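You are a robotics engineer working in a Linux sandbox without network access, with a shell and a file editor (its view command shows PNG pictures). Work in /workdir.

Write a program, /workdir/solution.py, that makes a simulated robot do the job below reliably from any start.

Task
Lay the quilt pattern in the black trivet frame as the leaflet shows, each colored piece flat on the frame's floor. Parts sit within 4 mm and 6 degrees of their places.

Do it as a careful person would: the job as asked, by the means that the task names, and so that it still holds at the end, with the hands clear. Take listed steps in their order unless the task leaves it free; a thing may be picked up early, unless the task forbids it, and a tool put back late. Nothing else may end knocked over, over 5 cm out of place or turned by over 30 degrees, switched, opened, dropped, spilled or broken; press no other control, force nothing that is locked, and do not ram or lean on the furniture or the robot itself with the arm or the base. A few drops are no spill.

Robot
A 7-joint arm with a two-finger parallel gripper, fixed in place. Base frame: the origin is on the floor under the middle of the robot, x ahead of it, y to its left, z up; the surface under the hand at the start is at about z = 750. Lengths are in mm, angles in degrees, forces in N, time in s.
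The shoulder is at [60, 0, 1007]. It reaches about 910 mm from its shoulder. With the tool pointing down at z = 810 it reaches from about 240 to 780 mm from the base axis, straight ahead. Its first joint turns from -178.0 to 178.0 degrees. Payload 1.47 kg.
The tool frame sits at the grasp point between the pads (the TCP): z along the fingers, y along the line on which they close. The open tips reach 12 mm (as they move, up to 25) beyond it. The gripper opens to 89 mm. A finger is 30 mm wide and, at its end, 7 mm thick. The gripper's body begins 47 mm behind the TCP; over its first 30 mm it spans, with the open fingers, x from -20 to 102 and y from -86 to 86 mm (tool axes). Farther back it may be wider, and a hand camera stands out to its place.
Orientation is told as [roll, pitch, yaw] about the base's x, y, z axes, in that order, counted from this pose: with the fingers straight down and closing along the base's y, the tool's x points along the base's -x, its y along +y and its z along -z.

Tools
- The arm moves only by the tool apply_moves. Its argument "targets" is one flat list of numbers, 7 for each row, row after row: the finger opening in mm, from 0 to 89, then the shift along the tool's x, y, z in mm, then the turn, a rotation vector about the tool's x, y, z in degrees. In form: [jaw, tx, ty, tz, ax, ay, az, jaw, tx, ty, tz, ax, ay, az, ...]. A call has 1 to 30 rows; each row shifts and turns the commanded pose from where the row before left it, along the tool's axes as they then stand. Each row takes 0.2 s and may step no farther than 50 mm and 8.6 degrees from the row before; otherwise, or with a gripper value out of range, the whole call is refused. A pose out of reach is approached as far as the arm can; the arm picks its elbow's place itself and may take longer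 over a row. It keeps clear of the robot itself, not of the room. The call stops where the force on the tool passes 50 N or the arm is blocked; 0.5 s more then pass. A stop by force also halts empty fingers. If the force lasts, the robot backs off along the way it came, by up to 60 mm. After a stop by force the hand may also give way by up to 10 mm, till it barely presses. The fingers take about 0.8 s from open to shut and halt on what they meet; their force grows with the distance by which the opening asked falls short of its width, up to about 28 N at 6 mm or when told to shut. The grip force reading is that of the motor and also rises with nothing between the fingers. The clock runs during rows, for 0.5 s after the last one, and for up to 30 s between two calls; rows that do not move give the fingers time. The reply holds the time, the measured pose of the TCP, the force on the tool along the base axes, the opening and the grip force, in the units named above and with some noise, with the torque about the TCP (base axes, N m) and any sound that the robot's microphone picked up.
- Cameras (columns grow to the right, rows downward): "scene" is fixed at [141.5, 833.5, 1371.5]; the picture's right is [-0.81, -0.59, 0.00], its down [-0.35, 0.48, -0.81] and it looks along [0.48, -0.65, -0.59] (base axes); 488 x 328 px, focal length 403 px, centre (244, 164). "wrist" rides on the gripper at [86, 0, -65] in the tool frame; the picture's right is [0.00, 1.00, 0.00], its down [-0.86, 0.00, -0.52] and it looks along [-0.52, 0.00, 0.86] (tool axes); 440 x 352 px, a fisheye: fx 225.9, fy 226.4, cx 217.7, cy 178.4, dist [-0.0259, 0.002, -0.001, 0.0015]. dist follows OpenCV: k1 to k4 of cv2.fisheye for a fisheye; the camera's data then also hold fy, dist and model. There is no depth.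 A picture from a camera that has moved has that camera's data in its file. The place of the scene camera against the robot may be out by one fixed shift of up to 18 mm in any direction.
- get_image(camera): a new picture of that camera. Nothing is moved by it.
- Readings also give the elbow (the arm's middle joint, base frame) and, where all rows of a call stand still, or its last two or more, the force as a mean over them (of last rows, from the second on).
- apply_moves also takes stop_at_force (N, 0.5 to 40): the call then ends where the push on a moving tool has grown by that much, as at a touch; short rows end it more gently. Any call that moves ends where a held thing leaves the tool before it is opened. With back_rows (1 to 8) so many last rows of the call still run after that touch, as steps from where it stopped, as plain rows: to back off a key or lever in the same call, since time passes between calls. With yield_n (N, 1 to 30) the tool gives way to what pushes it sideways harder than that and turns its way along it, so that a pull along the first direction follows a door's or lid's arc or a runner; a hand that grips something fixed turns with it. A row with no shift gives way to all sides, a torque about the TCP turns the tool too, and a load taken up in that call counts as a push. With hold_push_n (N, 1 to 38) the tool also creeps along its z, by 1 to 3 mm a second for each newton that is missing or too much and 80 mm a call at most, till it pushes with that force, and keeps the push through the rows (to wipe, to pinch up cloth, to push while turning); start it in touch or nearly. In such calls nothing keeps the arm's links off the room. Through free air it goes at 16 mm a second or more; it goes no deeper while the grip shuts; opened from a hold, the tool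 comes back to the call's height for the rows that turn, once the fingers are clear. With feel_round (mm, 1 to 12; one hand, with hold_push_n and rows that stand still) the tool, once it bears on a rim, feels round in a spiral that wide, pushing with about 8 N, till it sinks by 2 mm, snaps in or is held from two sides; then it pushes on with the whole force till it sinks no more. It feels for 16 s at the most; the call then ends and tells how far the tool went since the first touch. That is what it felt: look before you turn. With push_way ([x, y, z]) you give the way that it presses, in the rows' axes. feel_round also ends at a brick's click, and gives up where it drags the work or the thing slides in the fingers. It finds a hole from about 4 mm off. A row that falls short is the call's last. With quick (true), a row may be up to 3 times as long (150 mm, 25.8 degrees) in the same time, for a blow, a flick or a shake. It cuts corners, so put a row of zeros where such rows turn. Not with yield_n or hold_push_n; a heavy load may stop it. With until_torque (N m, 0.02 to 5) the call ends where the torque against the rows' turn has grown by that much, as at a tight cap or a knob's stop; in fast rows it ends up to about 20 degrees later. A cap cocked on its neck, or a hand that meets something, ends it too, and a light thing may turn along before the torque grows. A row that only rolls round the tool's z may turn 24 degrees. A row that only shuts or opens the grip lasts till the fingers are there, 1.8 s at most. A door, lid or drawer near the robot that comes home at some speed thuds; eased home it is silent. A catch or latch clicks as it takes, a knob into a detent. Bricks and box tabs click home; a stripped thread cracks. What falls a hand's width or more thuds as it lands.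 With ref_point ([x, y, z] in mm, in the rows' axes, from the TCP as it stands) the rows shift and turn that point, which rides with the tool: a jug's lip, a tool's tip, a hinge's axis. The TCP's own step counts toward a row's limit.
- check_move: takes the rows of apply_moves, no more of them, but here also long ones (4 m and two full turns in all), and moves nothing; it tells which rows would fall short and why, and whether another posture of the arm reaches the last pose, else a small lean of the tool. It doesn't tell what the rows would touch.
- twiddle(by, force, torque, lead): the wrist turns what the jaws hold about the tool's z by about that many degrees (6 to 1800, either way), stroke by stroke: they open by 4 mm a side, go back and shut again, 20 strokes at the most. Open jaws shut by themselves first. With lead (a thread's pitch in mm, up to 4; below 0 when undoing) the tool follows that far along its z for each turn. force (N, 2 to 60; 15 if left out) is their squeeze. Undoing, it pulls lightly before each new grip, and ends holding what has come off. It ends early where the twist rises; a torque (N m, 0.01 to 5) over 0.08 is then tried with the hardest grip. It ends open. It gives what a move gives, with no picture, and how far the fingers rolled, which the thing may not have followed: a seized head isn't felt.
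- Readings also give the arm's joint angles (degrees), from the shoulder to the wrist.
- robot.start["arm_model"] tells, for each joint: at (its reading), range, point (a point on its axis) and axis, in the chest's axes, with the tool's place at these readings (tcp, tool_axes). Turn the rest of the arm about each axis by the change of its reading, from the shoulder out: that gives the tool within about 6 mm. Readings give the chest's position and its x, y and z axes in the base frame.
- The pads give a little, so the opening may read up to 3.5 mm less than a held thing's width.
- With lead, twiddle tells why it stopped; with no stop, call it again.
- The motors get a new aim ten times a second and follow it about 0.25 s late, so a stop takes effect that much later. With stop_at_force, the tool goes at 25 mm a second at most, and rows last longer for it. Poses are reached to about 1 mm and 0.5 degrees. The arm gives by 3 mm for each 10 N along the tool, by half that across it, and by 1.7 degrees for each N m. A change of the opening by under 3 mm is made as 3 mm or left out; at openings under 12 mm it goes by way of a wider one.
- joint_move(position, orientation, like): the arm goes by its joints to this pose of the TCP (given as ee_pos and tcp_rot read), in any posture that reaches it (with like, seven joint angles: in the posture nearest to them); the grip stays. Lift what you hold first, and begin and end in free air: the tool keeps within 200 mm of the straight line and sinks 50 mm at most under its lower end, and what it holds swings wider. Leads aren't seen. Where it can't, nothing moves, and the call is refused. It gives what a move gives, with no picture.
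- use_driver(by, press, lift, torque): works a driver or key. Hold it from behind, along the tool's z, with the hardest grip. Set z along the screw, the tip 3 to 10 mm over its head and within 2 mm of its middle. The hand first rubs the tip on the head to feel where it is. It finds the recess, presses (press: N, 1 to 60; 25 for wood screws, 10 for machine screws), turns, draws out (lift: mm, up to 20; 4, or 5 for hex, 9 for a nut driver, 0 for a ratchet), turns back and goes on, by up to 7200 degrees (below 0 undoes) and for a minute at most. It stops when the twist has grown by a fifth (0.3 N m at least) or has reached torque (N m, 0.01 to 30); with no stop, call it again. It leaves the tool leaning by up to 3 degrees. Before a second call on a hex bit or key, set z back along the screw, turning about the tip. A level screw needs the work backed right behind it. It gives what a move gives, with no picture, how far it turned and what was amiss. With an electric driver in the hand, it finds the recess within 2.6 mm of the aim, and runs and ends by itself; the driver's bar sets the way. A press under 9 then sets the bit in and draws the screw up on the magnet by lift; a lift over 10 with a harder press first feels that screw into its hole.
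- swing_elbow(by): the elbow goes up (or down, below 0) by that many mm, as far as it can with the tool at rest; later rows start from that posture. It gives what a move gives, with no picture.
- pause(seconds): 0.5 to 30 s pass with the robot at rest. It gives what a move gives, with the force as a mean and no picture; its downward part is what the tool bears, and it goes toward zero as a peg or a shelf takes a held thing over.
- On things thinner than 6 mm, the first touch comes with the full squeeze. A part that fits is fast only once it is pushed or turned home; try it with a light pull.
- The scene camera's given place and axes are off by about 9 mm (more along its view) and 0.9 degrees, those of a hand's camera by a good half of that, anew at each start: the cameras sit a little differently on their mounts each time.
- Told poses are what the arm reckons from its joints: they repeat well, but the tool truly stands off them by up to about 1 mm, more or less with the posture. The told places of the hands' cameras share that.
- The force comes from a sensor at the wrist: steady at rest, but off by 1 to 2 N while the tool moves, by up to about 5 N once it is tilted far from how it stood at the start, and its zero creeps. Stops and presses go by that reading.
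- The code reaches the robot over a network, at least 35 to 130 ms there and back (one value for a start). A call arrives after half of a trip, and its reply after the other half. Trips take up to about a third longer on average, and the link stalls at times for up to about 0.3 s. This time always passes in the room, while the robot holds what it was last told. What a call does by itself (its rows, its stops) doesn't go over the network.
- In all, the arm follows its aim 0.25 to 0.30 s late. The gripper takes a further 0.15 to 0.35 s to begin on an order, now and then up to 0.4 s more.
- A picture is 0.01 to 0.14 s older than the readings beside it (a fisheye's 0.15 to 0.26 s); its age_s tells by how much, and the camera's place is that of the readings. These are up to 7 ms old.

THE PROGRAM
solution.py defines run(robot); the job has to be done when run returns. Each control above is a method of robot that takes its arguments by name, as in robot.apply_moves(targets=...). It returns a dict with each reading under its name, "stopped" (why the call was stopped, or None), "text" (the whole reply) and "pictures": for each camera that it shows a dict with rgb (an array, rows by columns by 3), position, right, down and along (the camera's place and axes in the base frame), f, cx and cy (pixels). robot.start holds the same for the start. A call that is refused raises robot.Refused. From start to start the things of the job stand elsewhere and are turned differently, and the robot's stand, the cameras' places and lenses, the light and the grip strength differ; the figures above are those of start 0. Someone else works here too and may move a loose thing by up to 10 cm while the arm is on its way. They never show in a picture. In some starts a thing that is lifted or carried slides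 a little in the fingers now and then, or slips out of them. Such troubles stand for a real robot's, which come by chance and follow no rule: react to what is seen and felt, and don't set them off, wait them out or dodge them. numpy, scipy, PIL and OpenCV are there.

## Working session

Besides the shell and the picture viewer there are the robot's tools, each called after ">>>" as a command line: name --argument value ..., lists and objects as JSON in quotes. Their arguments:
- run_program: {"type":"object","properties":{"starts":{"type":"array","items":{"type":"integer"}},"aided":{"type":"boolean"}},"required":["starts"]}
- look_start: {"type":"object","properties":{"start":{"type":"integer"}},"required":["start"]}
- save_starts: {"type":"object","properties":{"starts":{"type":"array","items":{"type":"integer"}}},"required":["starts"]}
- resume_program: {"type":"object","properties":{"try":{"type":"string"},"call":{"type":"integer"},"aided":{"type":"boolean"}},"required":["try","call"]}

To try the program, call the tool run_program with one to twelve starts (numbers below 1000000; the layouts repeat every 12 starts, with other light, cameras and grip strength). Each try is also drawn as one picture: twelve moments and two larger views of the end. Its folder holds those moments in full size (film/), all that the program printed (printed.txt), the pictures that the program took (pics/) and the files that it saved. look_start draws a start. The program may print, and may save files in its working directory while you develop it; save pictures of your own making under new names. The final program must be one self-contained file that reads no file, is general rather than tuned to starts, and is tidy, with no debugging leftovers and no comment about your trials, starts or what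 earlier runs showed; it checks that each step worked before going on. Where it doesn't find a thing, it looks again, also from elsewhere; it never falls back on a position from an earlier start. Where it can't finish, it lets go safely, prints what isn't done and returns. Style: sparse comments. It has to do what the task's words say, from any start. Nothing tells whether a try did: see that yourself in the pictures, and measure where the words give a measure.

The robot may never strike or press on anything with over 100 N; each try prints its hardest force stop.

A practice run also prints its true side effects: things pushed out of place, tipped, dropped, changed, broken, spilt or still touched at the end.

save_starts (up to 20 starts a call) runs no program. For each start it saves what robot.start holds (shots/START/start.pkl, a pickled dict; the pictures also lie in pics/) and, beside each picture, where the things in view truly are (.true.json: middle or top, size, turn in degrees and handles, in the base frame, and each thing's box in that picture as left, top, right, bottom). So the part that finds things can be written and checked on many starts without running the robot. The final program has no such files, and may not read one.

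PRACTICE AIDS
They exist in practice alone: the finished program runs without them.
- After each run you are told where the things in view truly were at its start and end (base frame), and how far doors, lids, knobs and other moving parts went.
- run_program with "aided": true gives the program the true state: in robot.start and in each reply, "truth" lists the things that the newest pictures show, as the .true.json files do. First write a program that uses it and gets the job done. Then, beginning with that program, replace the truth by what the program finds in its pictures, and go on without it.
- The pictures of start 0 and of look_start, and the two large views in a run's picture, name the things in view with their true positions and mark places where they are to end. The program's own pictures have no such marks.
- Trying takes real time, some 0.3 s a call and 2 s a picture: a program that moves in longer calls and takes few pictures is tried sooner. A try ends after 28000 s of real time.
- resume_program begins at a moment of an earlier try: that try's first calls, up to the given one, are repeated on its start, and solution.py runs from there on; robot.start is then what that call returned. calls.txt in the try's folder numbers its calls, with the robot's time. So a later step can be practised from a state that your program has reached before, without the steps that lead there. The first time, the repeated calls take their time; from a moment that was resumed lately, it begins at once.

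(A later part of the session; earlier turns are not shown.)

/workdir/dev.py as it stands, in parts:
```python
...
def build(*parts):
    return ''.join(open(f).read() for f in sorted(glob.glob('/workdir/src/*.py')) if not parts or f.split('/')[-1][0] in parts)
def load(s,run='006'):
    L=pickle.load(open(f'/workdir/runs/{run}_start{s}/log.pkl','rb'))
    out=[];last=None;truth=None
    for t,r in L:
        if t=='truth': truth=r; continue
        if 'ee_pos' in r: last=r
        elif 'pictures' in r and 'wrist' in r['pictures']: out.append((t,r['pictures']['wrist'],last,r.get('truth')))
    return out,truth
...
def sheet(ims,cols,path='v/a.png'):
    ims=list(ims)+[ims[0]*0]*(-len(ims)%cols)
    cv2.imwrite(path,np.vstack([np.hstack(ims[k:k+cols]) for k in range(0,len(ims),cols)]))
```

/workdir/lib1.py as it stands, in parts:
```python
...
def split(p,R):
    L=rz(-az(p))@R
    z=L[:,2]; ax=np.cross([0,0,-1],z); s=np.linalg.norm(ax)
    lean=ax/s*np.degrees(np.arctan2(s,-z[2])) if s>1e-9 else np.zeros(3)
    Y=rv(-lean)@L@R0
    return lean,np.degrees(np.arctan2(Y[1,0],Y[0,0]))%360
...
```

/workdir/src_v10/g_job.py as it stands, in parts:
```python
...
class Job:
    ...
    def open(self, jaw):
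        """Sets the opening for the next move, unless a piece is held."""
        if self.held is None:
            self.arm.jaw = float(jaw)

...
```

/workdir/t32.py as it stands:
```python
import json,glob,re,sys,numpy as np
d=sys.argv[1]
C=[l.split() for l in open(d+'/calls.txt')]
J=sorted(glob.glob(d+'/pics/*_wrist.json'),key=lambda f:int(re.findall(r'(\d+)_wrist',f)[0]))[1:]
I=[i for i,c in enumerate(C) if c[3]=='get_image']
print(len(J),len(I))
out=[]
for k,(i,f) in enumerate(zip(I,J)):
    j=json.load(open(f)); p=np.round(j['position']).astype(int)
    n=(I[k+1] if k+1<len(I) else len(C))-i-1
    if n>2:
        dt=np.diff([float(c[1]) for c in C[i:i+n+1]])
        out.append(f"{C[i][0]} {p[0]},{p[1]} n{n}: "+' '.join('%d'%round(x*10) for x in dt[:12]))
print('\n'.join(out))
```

>>> run_program --starts '[112,113,114,115,116,117,118,119,120,121,122,123]'

```text
start 112: the program ran to its end; ended at 1322 s after 1040 calls; force stops 0; side effects: none; picture: runs/041_start112/film.png
truly, at the start (base frame, mm): trivet frame middle [622.0, 114.0, 756.0], turned -83.0 degrees; square inlay block middle [517.0, -296.0, 764.0], turned -12.0 degrees; short inlay log middle [489.0, 271.0, 764.0], turned -82.0 degrees; long inlay log middle [465.0, -125.0, 762.0], turned 66.0 degrees; short inlay log middle [655.0, 528.0, 761.0], turned -57.0 degrees; long inlay log middle [693.0, 469.0, 763.0], turned 24.0 degrees; short inlay log middle [663.0, -280.0, 764.0], turned -41.0 degrees; long inlay log middle [648.0, 238.0, 758.0], turned -178.0 degrees; short inlay log middle [642.0, 338.0, 764.0], turned -77.0 degrees; long inlay log middle [711.0, -184.0, 764.0], turned -44.0 degrees; short inlay log middle [523.0, 538.0, 756.0], turned 33.0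 degrees; long inlay log middle [565.0, 429.0, 764.0], turned -82.0 degrees; short inlay log middle [676.0, 346.0, 764.0], turned -82.0 degrees; long inlay log middle [650.0, -59.0, 764.0], turned 132.0 degrees; short inlay log middle [529.0, 333.0, 764.0], turned -82.0 degrees; long inlay log middle [583.0, -213.0, 764.0], turned -82.0 degrees
truly, at the end (base frame, mm): trivet frame middle [622.0, 114.0, 756.0], turned -83.0 degrees; square inlay block middle [621.0, 114.0, 762.0], turned 97.0 degrees; short inlay log middle [624.0, 93.0, 762.0], turned -173.0 degrees; long inlay log middle [602.0, 105.0, 762.0], turned 97.0 degrees; short inlay log middle [611.0, 134.0, 762.0], turned -173.0 degrees; long inlay log middle [642.0, 115.0, 762.0], turned 97.0 degrees; short inlay log middle [626.0, 77.0, 762.0], turned 7.0 degrees; long inlay log middle [586.0, 103.0, 762.0], turned -83.0 degrees; short inlay log middle [610.0, 150.0, 762.0], turned -173.0 degrees; long inlay log middle [658.0, 118.0, 762.0], turned 97.0 degrees; short inlay log middle [628.0, 62.0, 762.0], turned 7.0 degrees; long inlay log middle [571.0, 100.0, 762.0], turned -83.0 degrees; short inlay log middle [608.0, 165.0, 762.0], turned -173.0 degrees; long inlay log middle [674.0, 120.0, 762.0], turned -83.0 degrees; short inlay log middle [630.0, 46.0, 762.0], turned -173.0 degrees; long inlay log middle [555.0, 98.0, 762.0], turned 97.0 degrees
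The quilt is laid.

start 113: the program ran to its end; ended at 1412 s after 1120 calls; force stops 0; side effects: none; picture: runs/041_start113/film.png
truly, at the start (base frame, mm): trivet frame middle [487.0, 68.0, 756.0], turned 71.0 degrees; square inlay block middle [584.0, -325.0, 764.0], turned 2.0 degrees; short inlay log middle [503.0, 237.0, 764.0], turned -90.0 degrees; long inlay log middle [730.0, -137.0, 764.0], turned -10.0 degrees; short inlay log middle [470.0, 473.0, 758.0], turned -168.0 degrees; long inlay log middle [699.0, 399.0, 764.0], turned -90.0 degrees; short inlay log middle [660.0, -308.0, 764.0], turned -165.0 degrees; long inlay log middle [612.0, 269.0, 764.0], turned 104.0 degrees; short inlay log middle [699.0, 212.0, 764.0], turned 1.0 degrees; long inlay log middle [690.0, -204.0, 764.0], turned -90.0 degrees; short inlay log middle [650.0, 383.0, 764.0], turned -90.0 degrees; long inlay log middle [648.0, 477.0, 759.0], turned -15.0 degrees; short inlay log middle [721.0, 312.0, 764.0], turned 50.0 degrees; long inlay log middle [658.0, -80.0, 764.0], turned -174.0 degrees; short inlay log middle [552.0, 293.0, 764.0], turned -90.0 degrees; long inlay log middle [594.0, -224.0, 764.0], turned -100.0 degrees
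truly, at the end (base frame, mm): trivet frame middle [487.0, 68.0, 756.0], turned 71.0 degrees; square inlay block middle [487.0, 68.0, 762.0], turned 72.0 degrees; short inlay log middle [481.0, 48.0, 762.0], turned 161.0 degrees; long inlay log middle [464.0, 68.0, 762.0], turned 71.0 degrees; short inlay log middle [485.0, 90.0, 762.0], turned -19.0 degrees; long inlay log middle [506.0, 62.0, 762.0], turned -109.0 degrees; short inlay log middle [474.0, 34.0, 762.0], turned 161.0 degrees; long inlay log middle [450.0, 74.0, 762.0], turned 71.0 degrees; short inlay log middle [492.0, 105.0, 762.0], turned -19.0 degrees; long inlay log middle [521.0, 56.0, 762.0], turned 71.0 degrees; short inlay log middle [470.0, 18.0, 762.0], turned 161.0 degrees; long inlay log middle [434.0, 78.0, 762.0], turned 71.0 degrees; short inlay log middle [496.0, 120.0, 762.0], turned -19.0 degrees; long inlay log middle [536.0, 51.0, 762.0], turned -109.0 degrees; short inlay log middle [465.0, 4.0, 762.0], turned 161.0 degrees; long inlay log middle [419.0, 83.0, 762.0], turned 71.0 degrees
The quilt is laid.

start 114: the program ran to its end; ended at 1445 s after 1123 calls; force stops 0; side effects: none; picture: runs/041_start114/film.png
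truly, at the start (base frame, mm): trivet frame middle [512.0, 107.0, 756.0], turned -16.0 degrees; square inlay block middle [696.0, -264.0, 764.0], turned -13.0 degrees; short inlay log middle [467.0, 256.0, 759.0], turned -94.0 degrees; long inlay log middle [455.0, -168.0, 758.0], turned 82.0 degrees; short inlay log middle [472.0, 537.0, 756.0], turned 139.0 degrees; long inlay log middle [732.0, 438.0, 763.0], turned 6.0 degrees; short inlay log middle [643.0, -225.0, 764.0], turned 37.0 degrees; long inlay log middle [601.0, 311.0, 764.0], turned -90.0 degrees; short inlay log middle [650.0, 319.0, 764.0], turned -90.0 degrees; long inlay log middle [714.0, -146.0, 764.0], turned -96.0 degrees; short inlay log middle [696.0, 497.0, 764.0], turned -153.0 degrees; long inlay log middle [572.0, 461.0, 764.0], turned 76.0 degrees; short inlay log middle [723.0, 361.0, 764.0], turned -127.0 degrees; long inlay log middle [686.0, -34.0, 764.0], turned -49.0 degrees; short inlay log middle [553.0, 308.0, 764.0], turned -89.0 degrees; long inlay log middle [529.0, -284.0, 764.0], turned -6.0 degrees
truly, at the end (base frame, mm): trivet frame middle [512.0, 107.0, 756.0], turned -16.0 degrees; square inlay block middle [512.0, 106.0, 762.0], turned -16.0 degrees; short inlay log middle [507.0, 87.0, 762.0], turned 164.0 degrees; long inlay log middle [490.0, 106.0, 762.0], turned -106.0 degrees; short inlay log middle [511.0, 129.0, 762.0], turned -16.0 degrees; long inlay log middle [532.0, 100.0, 762.0], turned 74.0 degrees; short inlay log middle [502.0, 72.0, 762.0], turned -16.0 degrees; long inlay log middle [475.0, 110.0, 762.0], turned -106.0 degrees; short inlay log middle [515.0, 144.0, 762.0], turned 164.0 degrees; long inlay log middle [547.0, 97.0, 762.0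], turned 74.0 degrees; short inlay log middle [498.0, 56.0, 762.0], turned 164.0 degrees; long inlay log middle [460.0, 115.0, 762.0], turned 74.0 degrees; short inlay log middle [519.0, 159.0, 762.0], turned 164.0 degrees; long inlay log middle [562.0, 92.0, 762.0], turned 74.0 degrees; short inlay log middle [493.0, 42.0, 762.0], turned 164.0 degrees; long inlay log middle [444.0, 119.0, 762.0], turned 74.0 degrees
The quilt is laid.

start 115: the program ran to its end; ended at 1307 s after 1075 calls; force stops 0; side effects: none; picture: runs/041_start115/film.png
truly, at the start (base frame, mm): trivet frame middle [607.0, 124.0, 756.0], turned -179.0 degrees; square inlay block middle [688.0, -301.0, 761.0], turned -119.0 degrees; short inlay log middle [547.0, 267.0, 764.0], turned -171.0 degrees; long inlay log middle [538.0, -103.0, 764.0], turned -168.0 degrees; short inlay log middle [574.0, 431.0, 764.0], turned 170.0 degrees; long inlay log middle [756.0, 470.0, 756.0], turned 103.0 degrees; short inlay log middle [623.0, -271.0, 764.0], turned 126.0 degrees; long inlay log middle [630.0, 358.0, 764.0], turned -170.0 degrees; short inlay log middle [677.0, 232.0, 758.0], turned 180.0 degrees; long inlay log middle [689.0, -179.0, 764.0], turned 66.0 degrees; short inlay log middle [650.0, 433.0, 764.0], turned -90.0 degrees; long inlay log middle [731.0, 543.0, 756.0], turned -15.0 degrees; short inlay log middle [699.0, 335.0, 764.0], turned -90.0 degrees; long inlay log middle [484.0, -63.0, 764.0], turned 91.0 degrees; short inlay log middle [520.0, 349.0, 764.0], turned 167.0 degrees; long inlay log middle [512.0, -180.0, 764.0], turned 172.0 degrees
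truly, at the end (base frame, mm): trivet frame middle [607.0, 124.0, 756.0], turned -179.0 degrees; square inlay block middle [607.0, 123.0, 762.0], turned 91.0 degrees; short inlay log middle [608.0, 103.0, 762.0], turned -179.0 degrees; long inlay log middle [586.0, 115.0, 762.0], turned -89.0 degrees; short inlay log middle [599.0, 145.0, 762.0], turned -179.0 degrees; long inlay log middle [627.0, 124.0, 762.0], turned 91.0 degrees; short inlay log middle [607.0, 87.0, 762.0], turned -179.0 degrees; long inlay log middle [570.0, 117.0, 762.0], turned -89.0 degrees; short inlay log middle [599.0, 161.0, 762.0], turned -179.0 degrees; long inlay log middle [643.0, 124.0, 762.0], turned 91.0 degrees; short inlay log middle [608.0, 71.0, 762.0], turned -179.0 degrees; long inlay log middle [554.0, 116.0, 762.0], turned 91.0 degrees; short inlay log middle [598.0, 176.0, 762.0], turned -179.0 degrees; long inlay log middle [659.0, 125.0, 762.0], turned -89.0 degrees; short inlay log middle [608.0, 56.0, 762.0], turned -179.0 degrees; long inlay log middle [539.0, 115.0, 762.0], turned -89.0 degrees
The quilt is laid.

start 116: the program ran to its end; ended at 1423 s after 1096 calls; force stops 0; side effects: none; picture: runs/041_start116/film.png
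truly, at the start (base frame, mm): trivet frame middle [634.0, 70.0, 756.0], turned 158.0 degrees; square inlay block middle [651.0, -355.0, 756.0], turned 4.0 degrees; short inlay log middle [515.0, 270.0, 764.0], turned -13.0 degrees; long inlay log middle [631.0, -121.0, 764.0], turned -152.0 degrees; short inlay log middle [638.0, 488.0, 756.0], turned 2.0 degrees; long inlay log middle [744.0, 393.0, 761.0], turned -146.0 degrees; short inlay log middle [499.0, -348.0, 756.0], turned 173.0 degrees; long inlay log middle [605.0, 239.0, 764.0], turned -109.0 degrees; short inlay log middle [650.0, 269.0, 764.0], turned -90.0 degrees; long inlay log middle [696.0, -194.0, 764.0], turned -90.0 degrees; short inlay log middle [637.0, 409.0, 764.0], turned 89.0 degrees; long inlay log middle [601.0, 383.0, 764.0], turned -90.0 degrees; short inlay log middle [699.0, 285.0, 764.0], turned -90.0 degrees; long inlay log middle [729.0, -311.0, 764.0], turned -83.0 degrees; short inlay log middle [552.0, 293.0, 764.0], turned -90.0 degrees; long inlay log middle [584.0, -232.0, 764.0], turned -90.0 degrees
truly, at the end (base frame, mm): trivet frame middle [634.0, 70.0, 756.0], turned 158.0 degrees; square inlay block middle [634.0, 69.0, 762.0], turned 68.0 degrees; short inlay log middle [626.0, 51.0, 762.0], turned -22.0 degrees; long inlay log middle [611.0, 70.0, 762.0], turned -112.0 degrees; short inlay log middle [635.0, 91.0, 762.0], turned -22.0 degrees; long inlay log middle [653.0, 62.0, 762.0], turned 68.0 degrees; short inlay log middle [621.0, 36.0, 762.0], turned 158.0 degrees; long inlay log middle [597.0, 77.0, 762.0], turned -112.0 degrees; short inlay log middle [641.0, 107.0, 762.0], turned 158.0 degrees; long inlay log middle [668.0, 57.0, 762.0],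 turned 68.0 degrees; short inlay log middle [614.0, 22.0, 762.0], turned -22.0 degrees; long inlay log middle [583.0, 83.0, 762.0], turned -112.0 degrees; short inlay log middle [646.0, 122.0, 762.0], turned 158.0 degrees; long inlay log middle [682.0, 51.0, 762.0], turned -112.0 degrees; short inlay log middle [608.0, 7.0, 762.0], turned 158.0 degrees; long inlay log middle [568.0, 89.0, 762.0], turned 68.0 degrees
The quilt is laid.

start 117: the program ran to its end; ended at 1394 s after 1072 calls; force stops 0; side effects: none; picture: runs/041_start117/film.png
truly, at the start (base frame, mm): trivet frame middle [622.0, 83.0, 756.0], turned -170.0 degrees; square inlay block middle [708.0, -238.0, 764.0], turned -164.0 degrees; short inlay log middle [517.0, 235.0, 763.0], turned -53.0 degrees; long inlay log middle [655.0, -142.0, 764.0], turned -19.0 degrees; short inlay log middle [545.0, 332.0, 764.0], turned -25.0 degrees; long inlay log middle [617.0, 483.0, 761.0], turned 109.0 degrees; short inlay log middle [539.0, -178.0, 764.0], turned -103.0 degrees; long inlay log middle [648.0, 266.0, 764.0], turned -94.0 degrees; short inlay log middle [693.0, 283.0, 764.0], turned 91.0 degrees; long inlay log middle [699.0, -286.0, 764.0], turned 12.0 degrees; short inlay log middle [524.0, 380.0, 764.0], turned 6.0 degrees; long inlay log middle [655.0, 387.0, 764.0], turned -94.0 degrees; short inlay log middle [747.0, 283.0, 764.0], turned -94.0 degrees; long inlay log middle [761.0, -114.0, 764.0], turned 97.0 degrees; short inlay log middle [601.0, 300.0, 764.0], turned -94.0 degrees; long inlay log middle [567.0, -349.0, 762.0], turned -166.0 degrees
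truly, at the end (base frame, mm): trivet frame middle [622.0, 83.0, 756.0], turned -170.0 degrees; square inlay block middle [708.0, -238.0, 764.0], turned -164.0 degrees; short inlay log middle [517.0, 235.0, 763.0], turned -53.0 degrees; long inlay log middle [603.0, 71.0, 762.0], turned -80.0 degrees; short inlay log middle [612.0, 103.0, 762.0], turned 10.0 degrees; long inlay log middle [643.0, 86.0, 762.0], turned -80.0 degrees; short inlay log middle [630.0, 47.0, 762.0], turned 10.0 degrees; long inlay log middle [585.0, 69.0, 762.0], turned 100.0 degrees; short inlay log middle [609.0, 118.0, 762.0], turned 10.0 degrees; long inlay log middle [659.0, 89.0, 762.0], turned -80.0 degrees; short inlay log middle [628.0, 31.0, 762.0], turned 10.0 degrees; long inlay log middle [569.0, 66.0, 762.0], turned 100.0 degrees; short inlay log middle [606.0, 134.0, 762.0], turned 10.0 degrees; long inlay log middle [674.0, 92.0, 762.0], turned 100.0 degrees; short inlay log middle [635.0, 16.0, 762.0], turned -170.0 degrees; long inlay log middle [555.0, 63.0, 764.0], turned 100.0 degrees
Not laid: yellow 40 mm piece, yellow 24 mm piece, red 24 mm piece

start 118: the program ran to its end; ended at 1289 s after 1037 calls; force stops 0; side effects: none; picture: runs/041_start118/film.png
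truly, at the start (base frame, mm): trivet frame middle [578.0, 91.0, 756.0], turned -108.0 degrees; square inlay block middle [503.0, -290.0, 764.0], turned -85.0 degrees; short inlay log middle [486.0, 280.0, 764.0], turned 6.0 degrees; long inlay log middle [723.0, -101.0, 764.0], turned 20.0 degrees; short inlay log middle [744.0, 385.0, 761.0], turned -20.0 degrees; long inlay log middle [505.0, 536.0, 756.0], turned -165.0 degrees; short inlay log middle [662.0, -205.0, 764.0], turned 4.0 degrees; long inlay log middle [594.0, 343.0, 764.0], turned 112.0 degrees; short inlay log middle [655.0, 256.0, 764.0], turned 117.0 degrees; long inlay log middle [713.0, -287.0, 764.0], turned -56.0 degrees; short inlay log middle [723.0, 535.0, 761.0], turned -110.0 degrees; long inlay log middle [602.0, 451.0, 764.0], turned 102.0 degrees; short inlay log middle [699.0, 335.0, 764.0], turned -90.0 degrees; long inlay log middle [486.0, -93.0, 764.0], turned -88.0 degrees; short inlay log middle [552.0, 343.0, 764.0], turned -90.0 degrees; long inlay log middle [587.0, -290.0, 764.0], turned -142.0 degrees
truly, at the end (base frame, mm): trivet frame middle [578.0, 91.0, 756.0], turned -108.0 degrees; square inlay block middle [578.0, 91.0, 762.0], turned -108.0 degrees; short inlay log middle [572.0, 71.0, 762.0], turned -18.0 degrees; long inlay log middle [555.0, 91.0, 762.0], turned -108.0 degrees; short inlay log middle [577.0, 113.0, 762.0], turned -18.0 degrees; long inlay log middle [596.0, 84.0, 762.0], turned -108.0 degrees; short inlay log middle [566.0, 56.0, 762.0], turned -18.0 degrees; long inlay log middle [540.0, 96.0, 762.0], turned 72.0 degrees; short inlay log middle [582.0, 128.0, 762.0], turned 162.0 degrees; long inlay log middle [612.0, 80.0, 762.0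], turned 72.0 degrees; short inlay log middle [561.0, 41.0, 762.0], turned 162.0 degrees; long inlay log middle [525.0, 100.0, 762.0], turned 72.0 degrees; short inlay log middle [586.0, 143.0, 762.0], turned 162.0 degrees; long inlay log middle [627.0, 75.0, 762.0], turned 72.0 degrees; short inlay log middle [556.0, 26.0, 762.0], turned 162.0 degrees; long inlay log middle [510.0, 105.0, 762.0], turned -108.0 degrees
The quilt is laid.

start 119: the program ran to its end; ended at 1262 s after 1000 calls; force stops 0; side effects: none; picture: runs/041_start119/film.png
truly, at the start (base frame, mm): trivet frame middle [508.0, 98.0, 756.0], turned 75.0 degrees; square inlay block middle [496.0, -166.0, 764.0], turned -78.0 degrees; short inlay log middle [625.0, 248.0, 762.0], turned -72.0 degrees; long inlay log middle [583.0, -97.0, 764.0], turned 160.0 degrees; short inlay log middle [526.0, 541.0, 756.0], turned 75.0 degrees; long inlay log middle [627.0, 524.0, 761.0], turned -49.0 degrees; short inlay log middle [590.0, -240.0, 764.0], turned -41.0 degrees; long inlay log middle [601.0, 311.0, 764.0], turned -90.0 degrees; short inlay log middle [650.0, 319.0, 764.0], turned -90.0 degrees; long inlay log middle [713.0, -229.0, 764.0], turned 115.0 degrees; short inlay log middle [737.0, 485.0, 763.0], turned -159.0 degrees; long inlay log middle [601.0, 433.0, 764.0], turned -90.0 degrees; short inlay log middle [701.0, 282.0, 764.0], turned 65.0 degrees; long inlay log middle [644.0, -123.0, 764.0], turned -89.0 degrees; short inlay log middle [552.0, 343.0, 764.0], turned -90.0 degrees; long inlay log middle [557.0, -290.0, 764.0], turned -1.0 degrees
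truly, at the end (base frame, mm): trivet frame middle [508.0, 98.0, 756.0], turned 75.0 degrees; square inlay block middle [507.0, 97.0, 762.0], turned -106.0 degrees; short inlay log middle [503.0, 78.0, 762.0], turned -15.0 degrees; long inlay log middle [486.0, 96.0, 762.0], turned -105.0 degrees; short inlay log middle [507.0, 120.0, 762.0], turned -15.0 degrees; long inlay log middle [528.0, 92.0, 762.0], turned -105.0 degrees; short inlay log middle [499.0, 62.0, 762.0], turned -15.0 degrees; long inlay log middle [471.0, 100.0, 762.0], turned -105.0 degrees; short inlay log middle [510.0, 135.0, 762.0], turned 165.0 degrees; long inlay log middle [544.0, 88.0, 762.0], turned -105.0 degrees; short inlay log middle [494.0, 47.0, 762.0], turned 165.0 degrees; long inlay log middle [456.0, 104.0, 762.0], turned -105.0 degrees; short inlay log middle [514.0, 150.0, 762.0], turned -15.0 degrees; long inlay log middle [559.0, 85.0, 762.0], turned 75.0 degrees; short inlay log middle [491.0, 32.0, 762.0], turned 165.0 degrees; long inlay log middle [440.0, 108.0, 762.0], turned 75.0 degrees
The quilt is laid.

start 120: the program ran to its end; ended at 1525 s after 1146 calls; force stops 0; side effects: none; picture: runs/041_start120/film.png
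truly, at the start (base frame, mm): trivet frame middle [571.0, 110.0, 756.0], turned -90.0 degrees; square inlay block middle [683.0, -289.0, 763.0], turned 66.0 degrees; short inlay log middle [526.0, 257.0, 764.0], turned 84.0 degrees; long inlay log middle [573.0, -75.0, 764.0], turned -90.0 degrees; short inlay log middle [525.0, 467.0, 764.0], turned 143.0 degrees; long inlay log middle [670.0, 438.0, 764.0], turned -5.0 degrees; short inlay log middle [483.0, -250.0, 764.0], turned 103.0 degrees; long inlay log middle [601.0, 311.0, 764.0], turned -90.0 degrees; short inlay log middle [652.0, 245.0, 763.0], turned 82.0 degrees; long inlay log middle [704.0, -207.0, 764.0], turned 81.0 degrees; short inlay log middle [746.0, 379.0, 756.0], turned -103.0 degrees; long inlay log middle [684.0, 504.0, 764.0], turned -137.0 degrees; short inlay log middle [699.0, 335.0, 764.0], turned -90.0 degrees; long inlay log middle [632.0, -49.0, 764.0], turned 74.0 degrees; short inlay log middle [552.0, 343.0, 764.0], turned -90.0 degrees; long inlay log middle [565.0, -257.0, 764.0], turned -79.0 degrees
truly, at the end (base frame, mm): trivet frame middle [571.0, 110.0, 756.0], turned -90.0 degrees; square inlay block middle [570.0, 109.0, 762.0], turned -1.0 degrees; short inlay log middle [572.0, 89.0, 762.0], turned 0.0 degrees; long inlay log middle [550.0, 103.0, 762.0], turned 90.0 degrees; short inlay log middle [563.0, 131.0, 762.0], turned 180.0 degrees; long inlay log middle [592.0, 109.0, 762.0], turned -90.0 degrees; short inlay log middle [571.0, 74.0, 762.0], turned 180.0 degrees; long inlay log middle [534.0, 103.0, 762.0], turned -90.0 degrees; short inlay log middle [564.0, 147.0, 762.0], turned 0.0 degrees; long inlay log middle [607.0, 110.0, 762.0], turned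 -90.0 degrees; short inlay log middle [570.0, 58.0, 762.0], turned 180.0 degrees; long inlay log middle [519.0, 103.0, 762.0], turned 90.0 degrees; short inlay log middle [563.0, 162.0, 762.0], turned 0.0 degrees; long inlay log middle [623.0, 110.0, 762.0], turned 90.0 degrees; short inlay log middle [571.0, 42.0, 762.0], turned 180.0 degrees; long inlay log middle [503.0, 102.0, 762.0], turned 90.0 degrees
The quilt is laid.

start 121: the program ran to its end; ended at 1307 s after 1044 calls; force stops 0; side effects: none; picture: runs/041_start121/film.png
truly, at the start (base frame, mm): trivet frame middle [481.0, 102.0, 756.0], turned -150.0 degrees; square inlay block middle [632.0, -130.0, 764.0], turned -157.0 degrees; short inlay log middle [504.0, 274.0, 764.0], turned -90.0 degrees; long inlay log middle [461.0, -85.0, 758.0], turned 81.0 degrees; short inlay log middle [531.0, 523.0, 756.0], turned 175.0 degrees; long inlay log middle [706.0, 461.0, 764.0], turned 86.0 degrees; short inlay log middle [548.0, -303.0, 761.0], turned -133.0 degrees; long inlay log middle [602.0, 299.0, 764.0], turned -90.0 degrees; short inlay log middle [655.0, 247.0, 764.0], turned -107.0 degrees; long inlay log middle [705.0, -185.0, 764.0], turned -161.0 degrees; short inlay log middle [650.0, 421.0, 764.0], turned -90.0 degrees; long inlay log middle [590.0, 420.0, 764.0], turned -89.0 degrees; short inlay log middle [700.0, 323.0, 764.0], turned -90.0 degrees; long inlay log middle [660.0, -40.0, 764.0], turned -132.0 degrees; short inlay log middle [553.0, 330.0, 764.0], turned -90.0 degrees; long inlay log middle [589.0, -189.0, 764.0], turned -90.0 degrees
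truly, at the end (base frame, mm): trivet frame middle [481.0, 102.0, 756.0], turned -150.0 degrees; square inlay block middle [482.0, 103.0, 762.0], turned -150.0 degrees; short inlay log middle [492.0, 84.0, 762.0], turned -150.0 degrees; long inlay log middle [467.0, 85.0, 762.0], turned 120.0 degrees; short inlay log middle [465.0, 117.0, 762.0], turned -150.0 degrees; long inlay log middle [500.0, 111.0, 762.0], turned 120.0 degrees; short inlay log middle [500.0, 70.0, 762.0], turned -150.0 degrees; long inlay log middle [453.0, 77.0, 762.0], turned 120.0 degrees; short inlay log middle [457.0, 130.0, 762.0], turned -150.0 degrees; long inlay log middle [513.0, 119.0, 762.0], turned 120.0 degrees; short inlay log middle [507.0, 56.0, 762.0], turned -150.0 degrees; long inlay log middle [440.0, 69.0, 762.0], turned 120.0 degrees; short inlay log middle [448.0, 144.0, 762.0], turned -150.0 degrees; long inlay log middle [527.0, 128.0, 762.0], turned 120.0 degrees; short inlay log middle [515.0, 43.0, 762.0], turned -150.0 degrees; long inlay log middle [426.0, 61.0, 762.0], turned -60.0 degrees
The quilt is laid.

start 122: the program ran to its end; ended at 1367 s after 1095 calls; force stops 0; side effects: none; picture: runs/041_start122/film.png
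truly, at the start (base frame, mm): trivet frame middle [582.0, 50.0, 756.0], turned 75.0 degrees; square inlay block middle [690.0, -321.0, 764.0], turned 45.0 degrees; short inlay log middle [530.0, 187.0, 758.0], turned 159.0 degrees; long inlay log middle [731.0, -145.0, 764.0], turned -132.0 degrees; short inlay log middle [806.0, 332.0, 756.0], turned 113.0 degrees; long inlay log middle [786.0, 424.0, 762.0], turned 162.0 degrees; short inlay log middle [754.0, -313.0, 764.0], turned -73.0 degrees; long inlay log middle [534.0, 239.0, 764.0], turned -174.0 degrees; short inlay log middle [700.0, 269.0, 764.0], turned -90.0 degrees; long inlay log middle [747.0, -227.0, 764.0], turned 44.0 degrees; short inlay log middle [630.0, 427.0, 764.0], turned -49.0 degrees; long inlay log middle [526.0, 467.0, 756.0], turned -177.0 degrees; short inlay log middle [650.0, 231.0, 764.0], turned -73.0 degrees; long inlay log middle [684.0, -173.0, 764.0], turned -92.0 degrees; short inlay log middle [602.0, 293.0, 764.0], turned -90.0 degrees; long inlay log middle [639.0, -269.0, 764.0], turned -101.0 degrees
truly, at the end (base frame, mm): trivet frame middle [582.0, 50.0, 756.0], turned 75.0 degrees; square inlay block middle [581.0, 51.0, 762.0], turned 78.0 degrees; short inlay log middle [577.0, 30.0, 762.0], turned 165.0 degrees; long inlay log middle [559.0, 48.0, 762.0], turned -105.0 degrees; short inlay log middle [580.0, 72.0, 762.0], turned -15.0 degrees; long inlay log middle [601.0, 44.0, 762.0], turned -105.0 degrees; short inlay log middle [571.0, 15.0, 762.0], turned -15.0 degrees; long inlay log middle [544.0, 53.0, 762.0], turned -105.0 degrees; short inlay log middle [584.0, 87.0, 762.0], turned 165.0 degrees; long inlay log middle [617.0, 41.0, 762.0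], turned 75.0 degrees; short inlay log middle [568.0, 0.0, 762.0], turned -15.0 degrees; long inlay log middle [529.0, 57.0, 762.0], turned -105.0 degrees; short inlay log middle [588.0, 103.0, 762.0], turned 165.0 degrees; long inlay log middle [632.0, 36.0, 762.0], turned 75.0 degrees; short inlay log middle [564.0, -16.0, 762.0], turned 165.0 degrees; long inlay log middle [514.0, 60.0, 762.0], turned 75.0 degrees
The quilt is laid.

start 123: the program ran to its end; ended at 1352 s after 1099 calls; force stops 0; side effects: none; picture: runs/041_start123/film.png
truly, at the start (base frame, mm): trivet frame middle [552.0, 106.0, 756.0], turned -92.0 degrees; square inlay block middle [572.0, -155.0, 764.0], turned 176.0 degrees; short inlay log middle [478.0, 283.0, 764.0], turned 67.0 degrees; long inlay log middle [579.0, -48.0, 764.0], turned 130.0 degrees; short inlay log middle [728.0, 516.0, 761.0], turned 23.0 degrees; long inlay log middle [512.0, 474.0, 764.0], turned 108.0 degrees; short inlay log middle [514.0, -262.0, 764.0], turned 27.0 degrees; long inlay log middle [601.0, 311.0, 764.0], turned -90.0 degrees; short inlay log middle [650.0, 319.0, 764.0], turned -90.0 degrees; long inlay log middle [690.0, -175.0, 764.0], turned -16.0 degrees; short inlay log middle [599.0, 462.0, 764.0], turned -1.0 degrees; long inlay log middle [554.0, 541.0, 761.0], turned -92.0 degrees; short inlay log middle [699.0, 335.0, 764.0], turned -90.0 degrees; long inlay log middle [637.0, -67.0, 764.0], turned -84.0 degrees; short inlay log middle [562.0, 271.0, 764.0], turned 86.0 degrees; long inlay log middle [682.0, -296.0, 761.0], turned 170.0 degrees
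truly, at the end (base frame, mm): trivet frame middle [552.0, 106.0, 756.0], turned -92.0 degrees; square inlay block middle [552.0, 106.0, 762.0], turned 178.0 degrees; short inlay log middle [551.0, 85.0, 762.0], turned -2.0 degrees; long inlay log middle [531.0, 99.0, 762.0], turned -92.0 degrees; short inlay log middle [545.0, 127.0, 762.0], turned -2.0 degrees; long inlay log middle [572.0, 104.0, 762.0], turned 88.0 degrees; short inlay log middle [550.0, 69.0, 762.0], turned -2.0 degrees; long inlay log middle [515.0, 100.0, 762.0], turned -92.0 degrees; short inlay log middle [546.0, 143.0, 762.0], turned 178.0 degrees; long inlay log middle [588.0, 104.0, 762.0], turned 88.0 degrees; short inlay log middle [549.0, 54.0, 762.0], turned -2.0 degrees; long inlay log middle [499.0, 101.0, 762.0], turned -92.0 degrees; short inlay log middle [547.0, 158.0, 762.0], turned 178.0 degrees; long inlay log middle [604.0, 103.0, 762.0], turned 88.0 degrees; short inlay log middle [549.0, 38.0, 762.0], turned -2.0 degrees; long inlay log middle [483.0, 101.0, 762.0], turned -92.0 degrees
The quilt is laid.
```

```bash
cd /workdir; python3 t32.py runs/041_start117 | cut -c1-70 | awk '{printf "%s %s %s | ", $1,$2,$3}'; cat > t34.py <<'E'
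import json,glob,re,sys,numpy as np,cv2
from dev import sheet,build
exec(build())
d=sys.argv[1]; centre=np.array(eval(sys.argv[2]),float); calls=list(map(int,sys.argv[3:]))
C=[l.split() for l in open(d+'/calls.txt')]
J=sorted(glob.glob(d+'/pics/*_wrist.json'),key=lambda f:int(re.findall(r'(\d+)_wrist',f)[0]))[1:]
I=[int(c[0]) for c in C if c[3]=='get_image']
ims=[]
for c in calls:
    k=int(np.searchsorted(I,c)); j=json.load(open(J[k])); im=cv2.imread(J[k][:-4]+'png')
    q=(centre-j['position'])@np.array([j['right'],j['down'],j['along']]).T; r=np.hypot(*q[:2])
    uv=q[:2]/r*np.arctan2(r,q[2])*j['f']+[j['cx'],j['cy']]
    u=np.clip(uv.astype(int)-130,0,[180,92]); im=cv2.resize(im[u[1]:u[1]+260,u[0]:u[0]+260],None,fx=1.5,fy=1.5,interpolation=cv2.INTER_CUBIC)
    cv2.putText(im,str(I[k]),(5,20),0,.7,(255,255,255),2); ims.append(im)
sheet(ims,4)
E
```

```text
179 179  | 49 755,484 n19: | 73 472,292 n9: | 85 704,9 n29: | 123 574,-268 n9: | 135 686,164 n26: | 170 648,-355 n8: | 181 571,-22 n25: | 215 606,385 n8: | 226 716,30 n12: | 241 712,30 n30: | 280 773,-199 n10: | 293 689,8 n34: | 336 750,327 n14: | 355 372,234 n10: | 368 689,148 n28: | 405 660,473 n10: | 418 588,-21 n26: | 453 589,392 n9: | 465 715,46 n31: | 505 780,-269 n10: | 518 672,5 n29: | 556 691,368 n10: | 569 691,132 n24: | 602 652,350 n10: | 615 602,-15 n24: | 648 519,-262 n11: | 668 579,-207 n9: | 680 713,62 n26: | 715 653,520 n15: | 735 465,365 n7: | 751 656,1 n27: | 781 620,25 n3: | 787 693,39 n14: | 810 624,296 n7: | 820 696,117 n25: | 854 734,-170 n9: | 866 618,-14 n21: | 894 568,8 n14: | 915 568,8 n14: | 936 569,8 n9: | 948 568,7 n10: | 961 579,8 n11: | 975 672,27 n9: | 987 577,10 n9: | 999 671,27 n12: | 1014 575,10 n9: | 1026 669,26 n10: | 1039 574,9 n9: | 1051 668,26 n9: | 1063 572,9 n9: | 
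```

```bash
cd /workdir && python3 t34.py runs/041_start117 "[575,65,765]" 207 209 239 241 272 274 445 447 497 499 892 894
```

```text
(no output)
```

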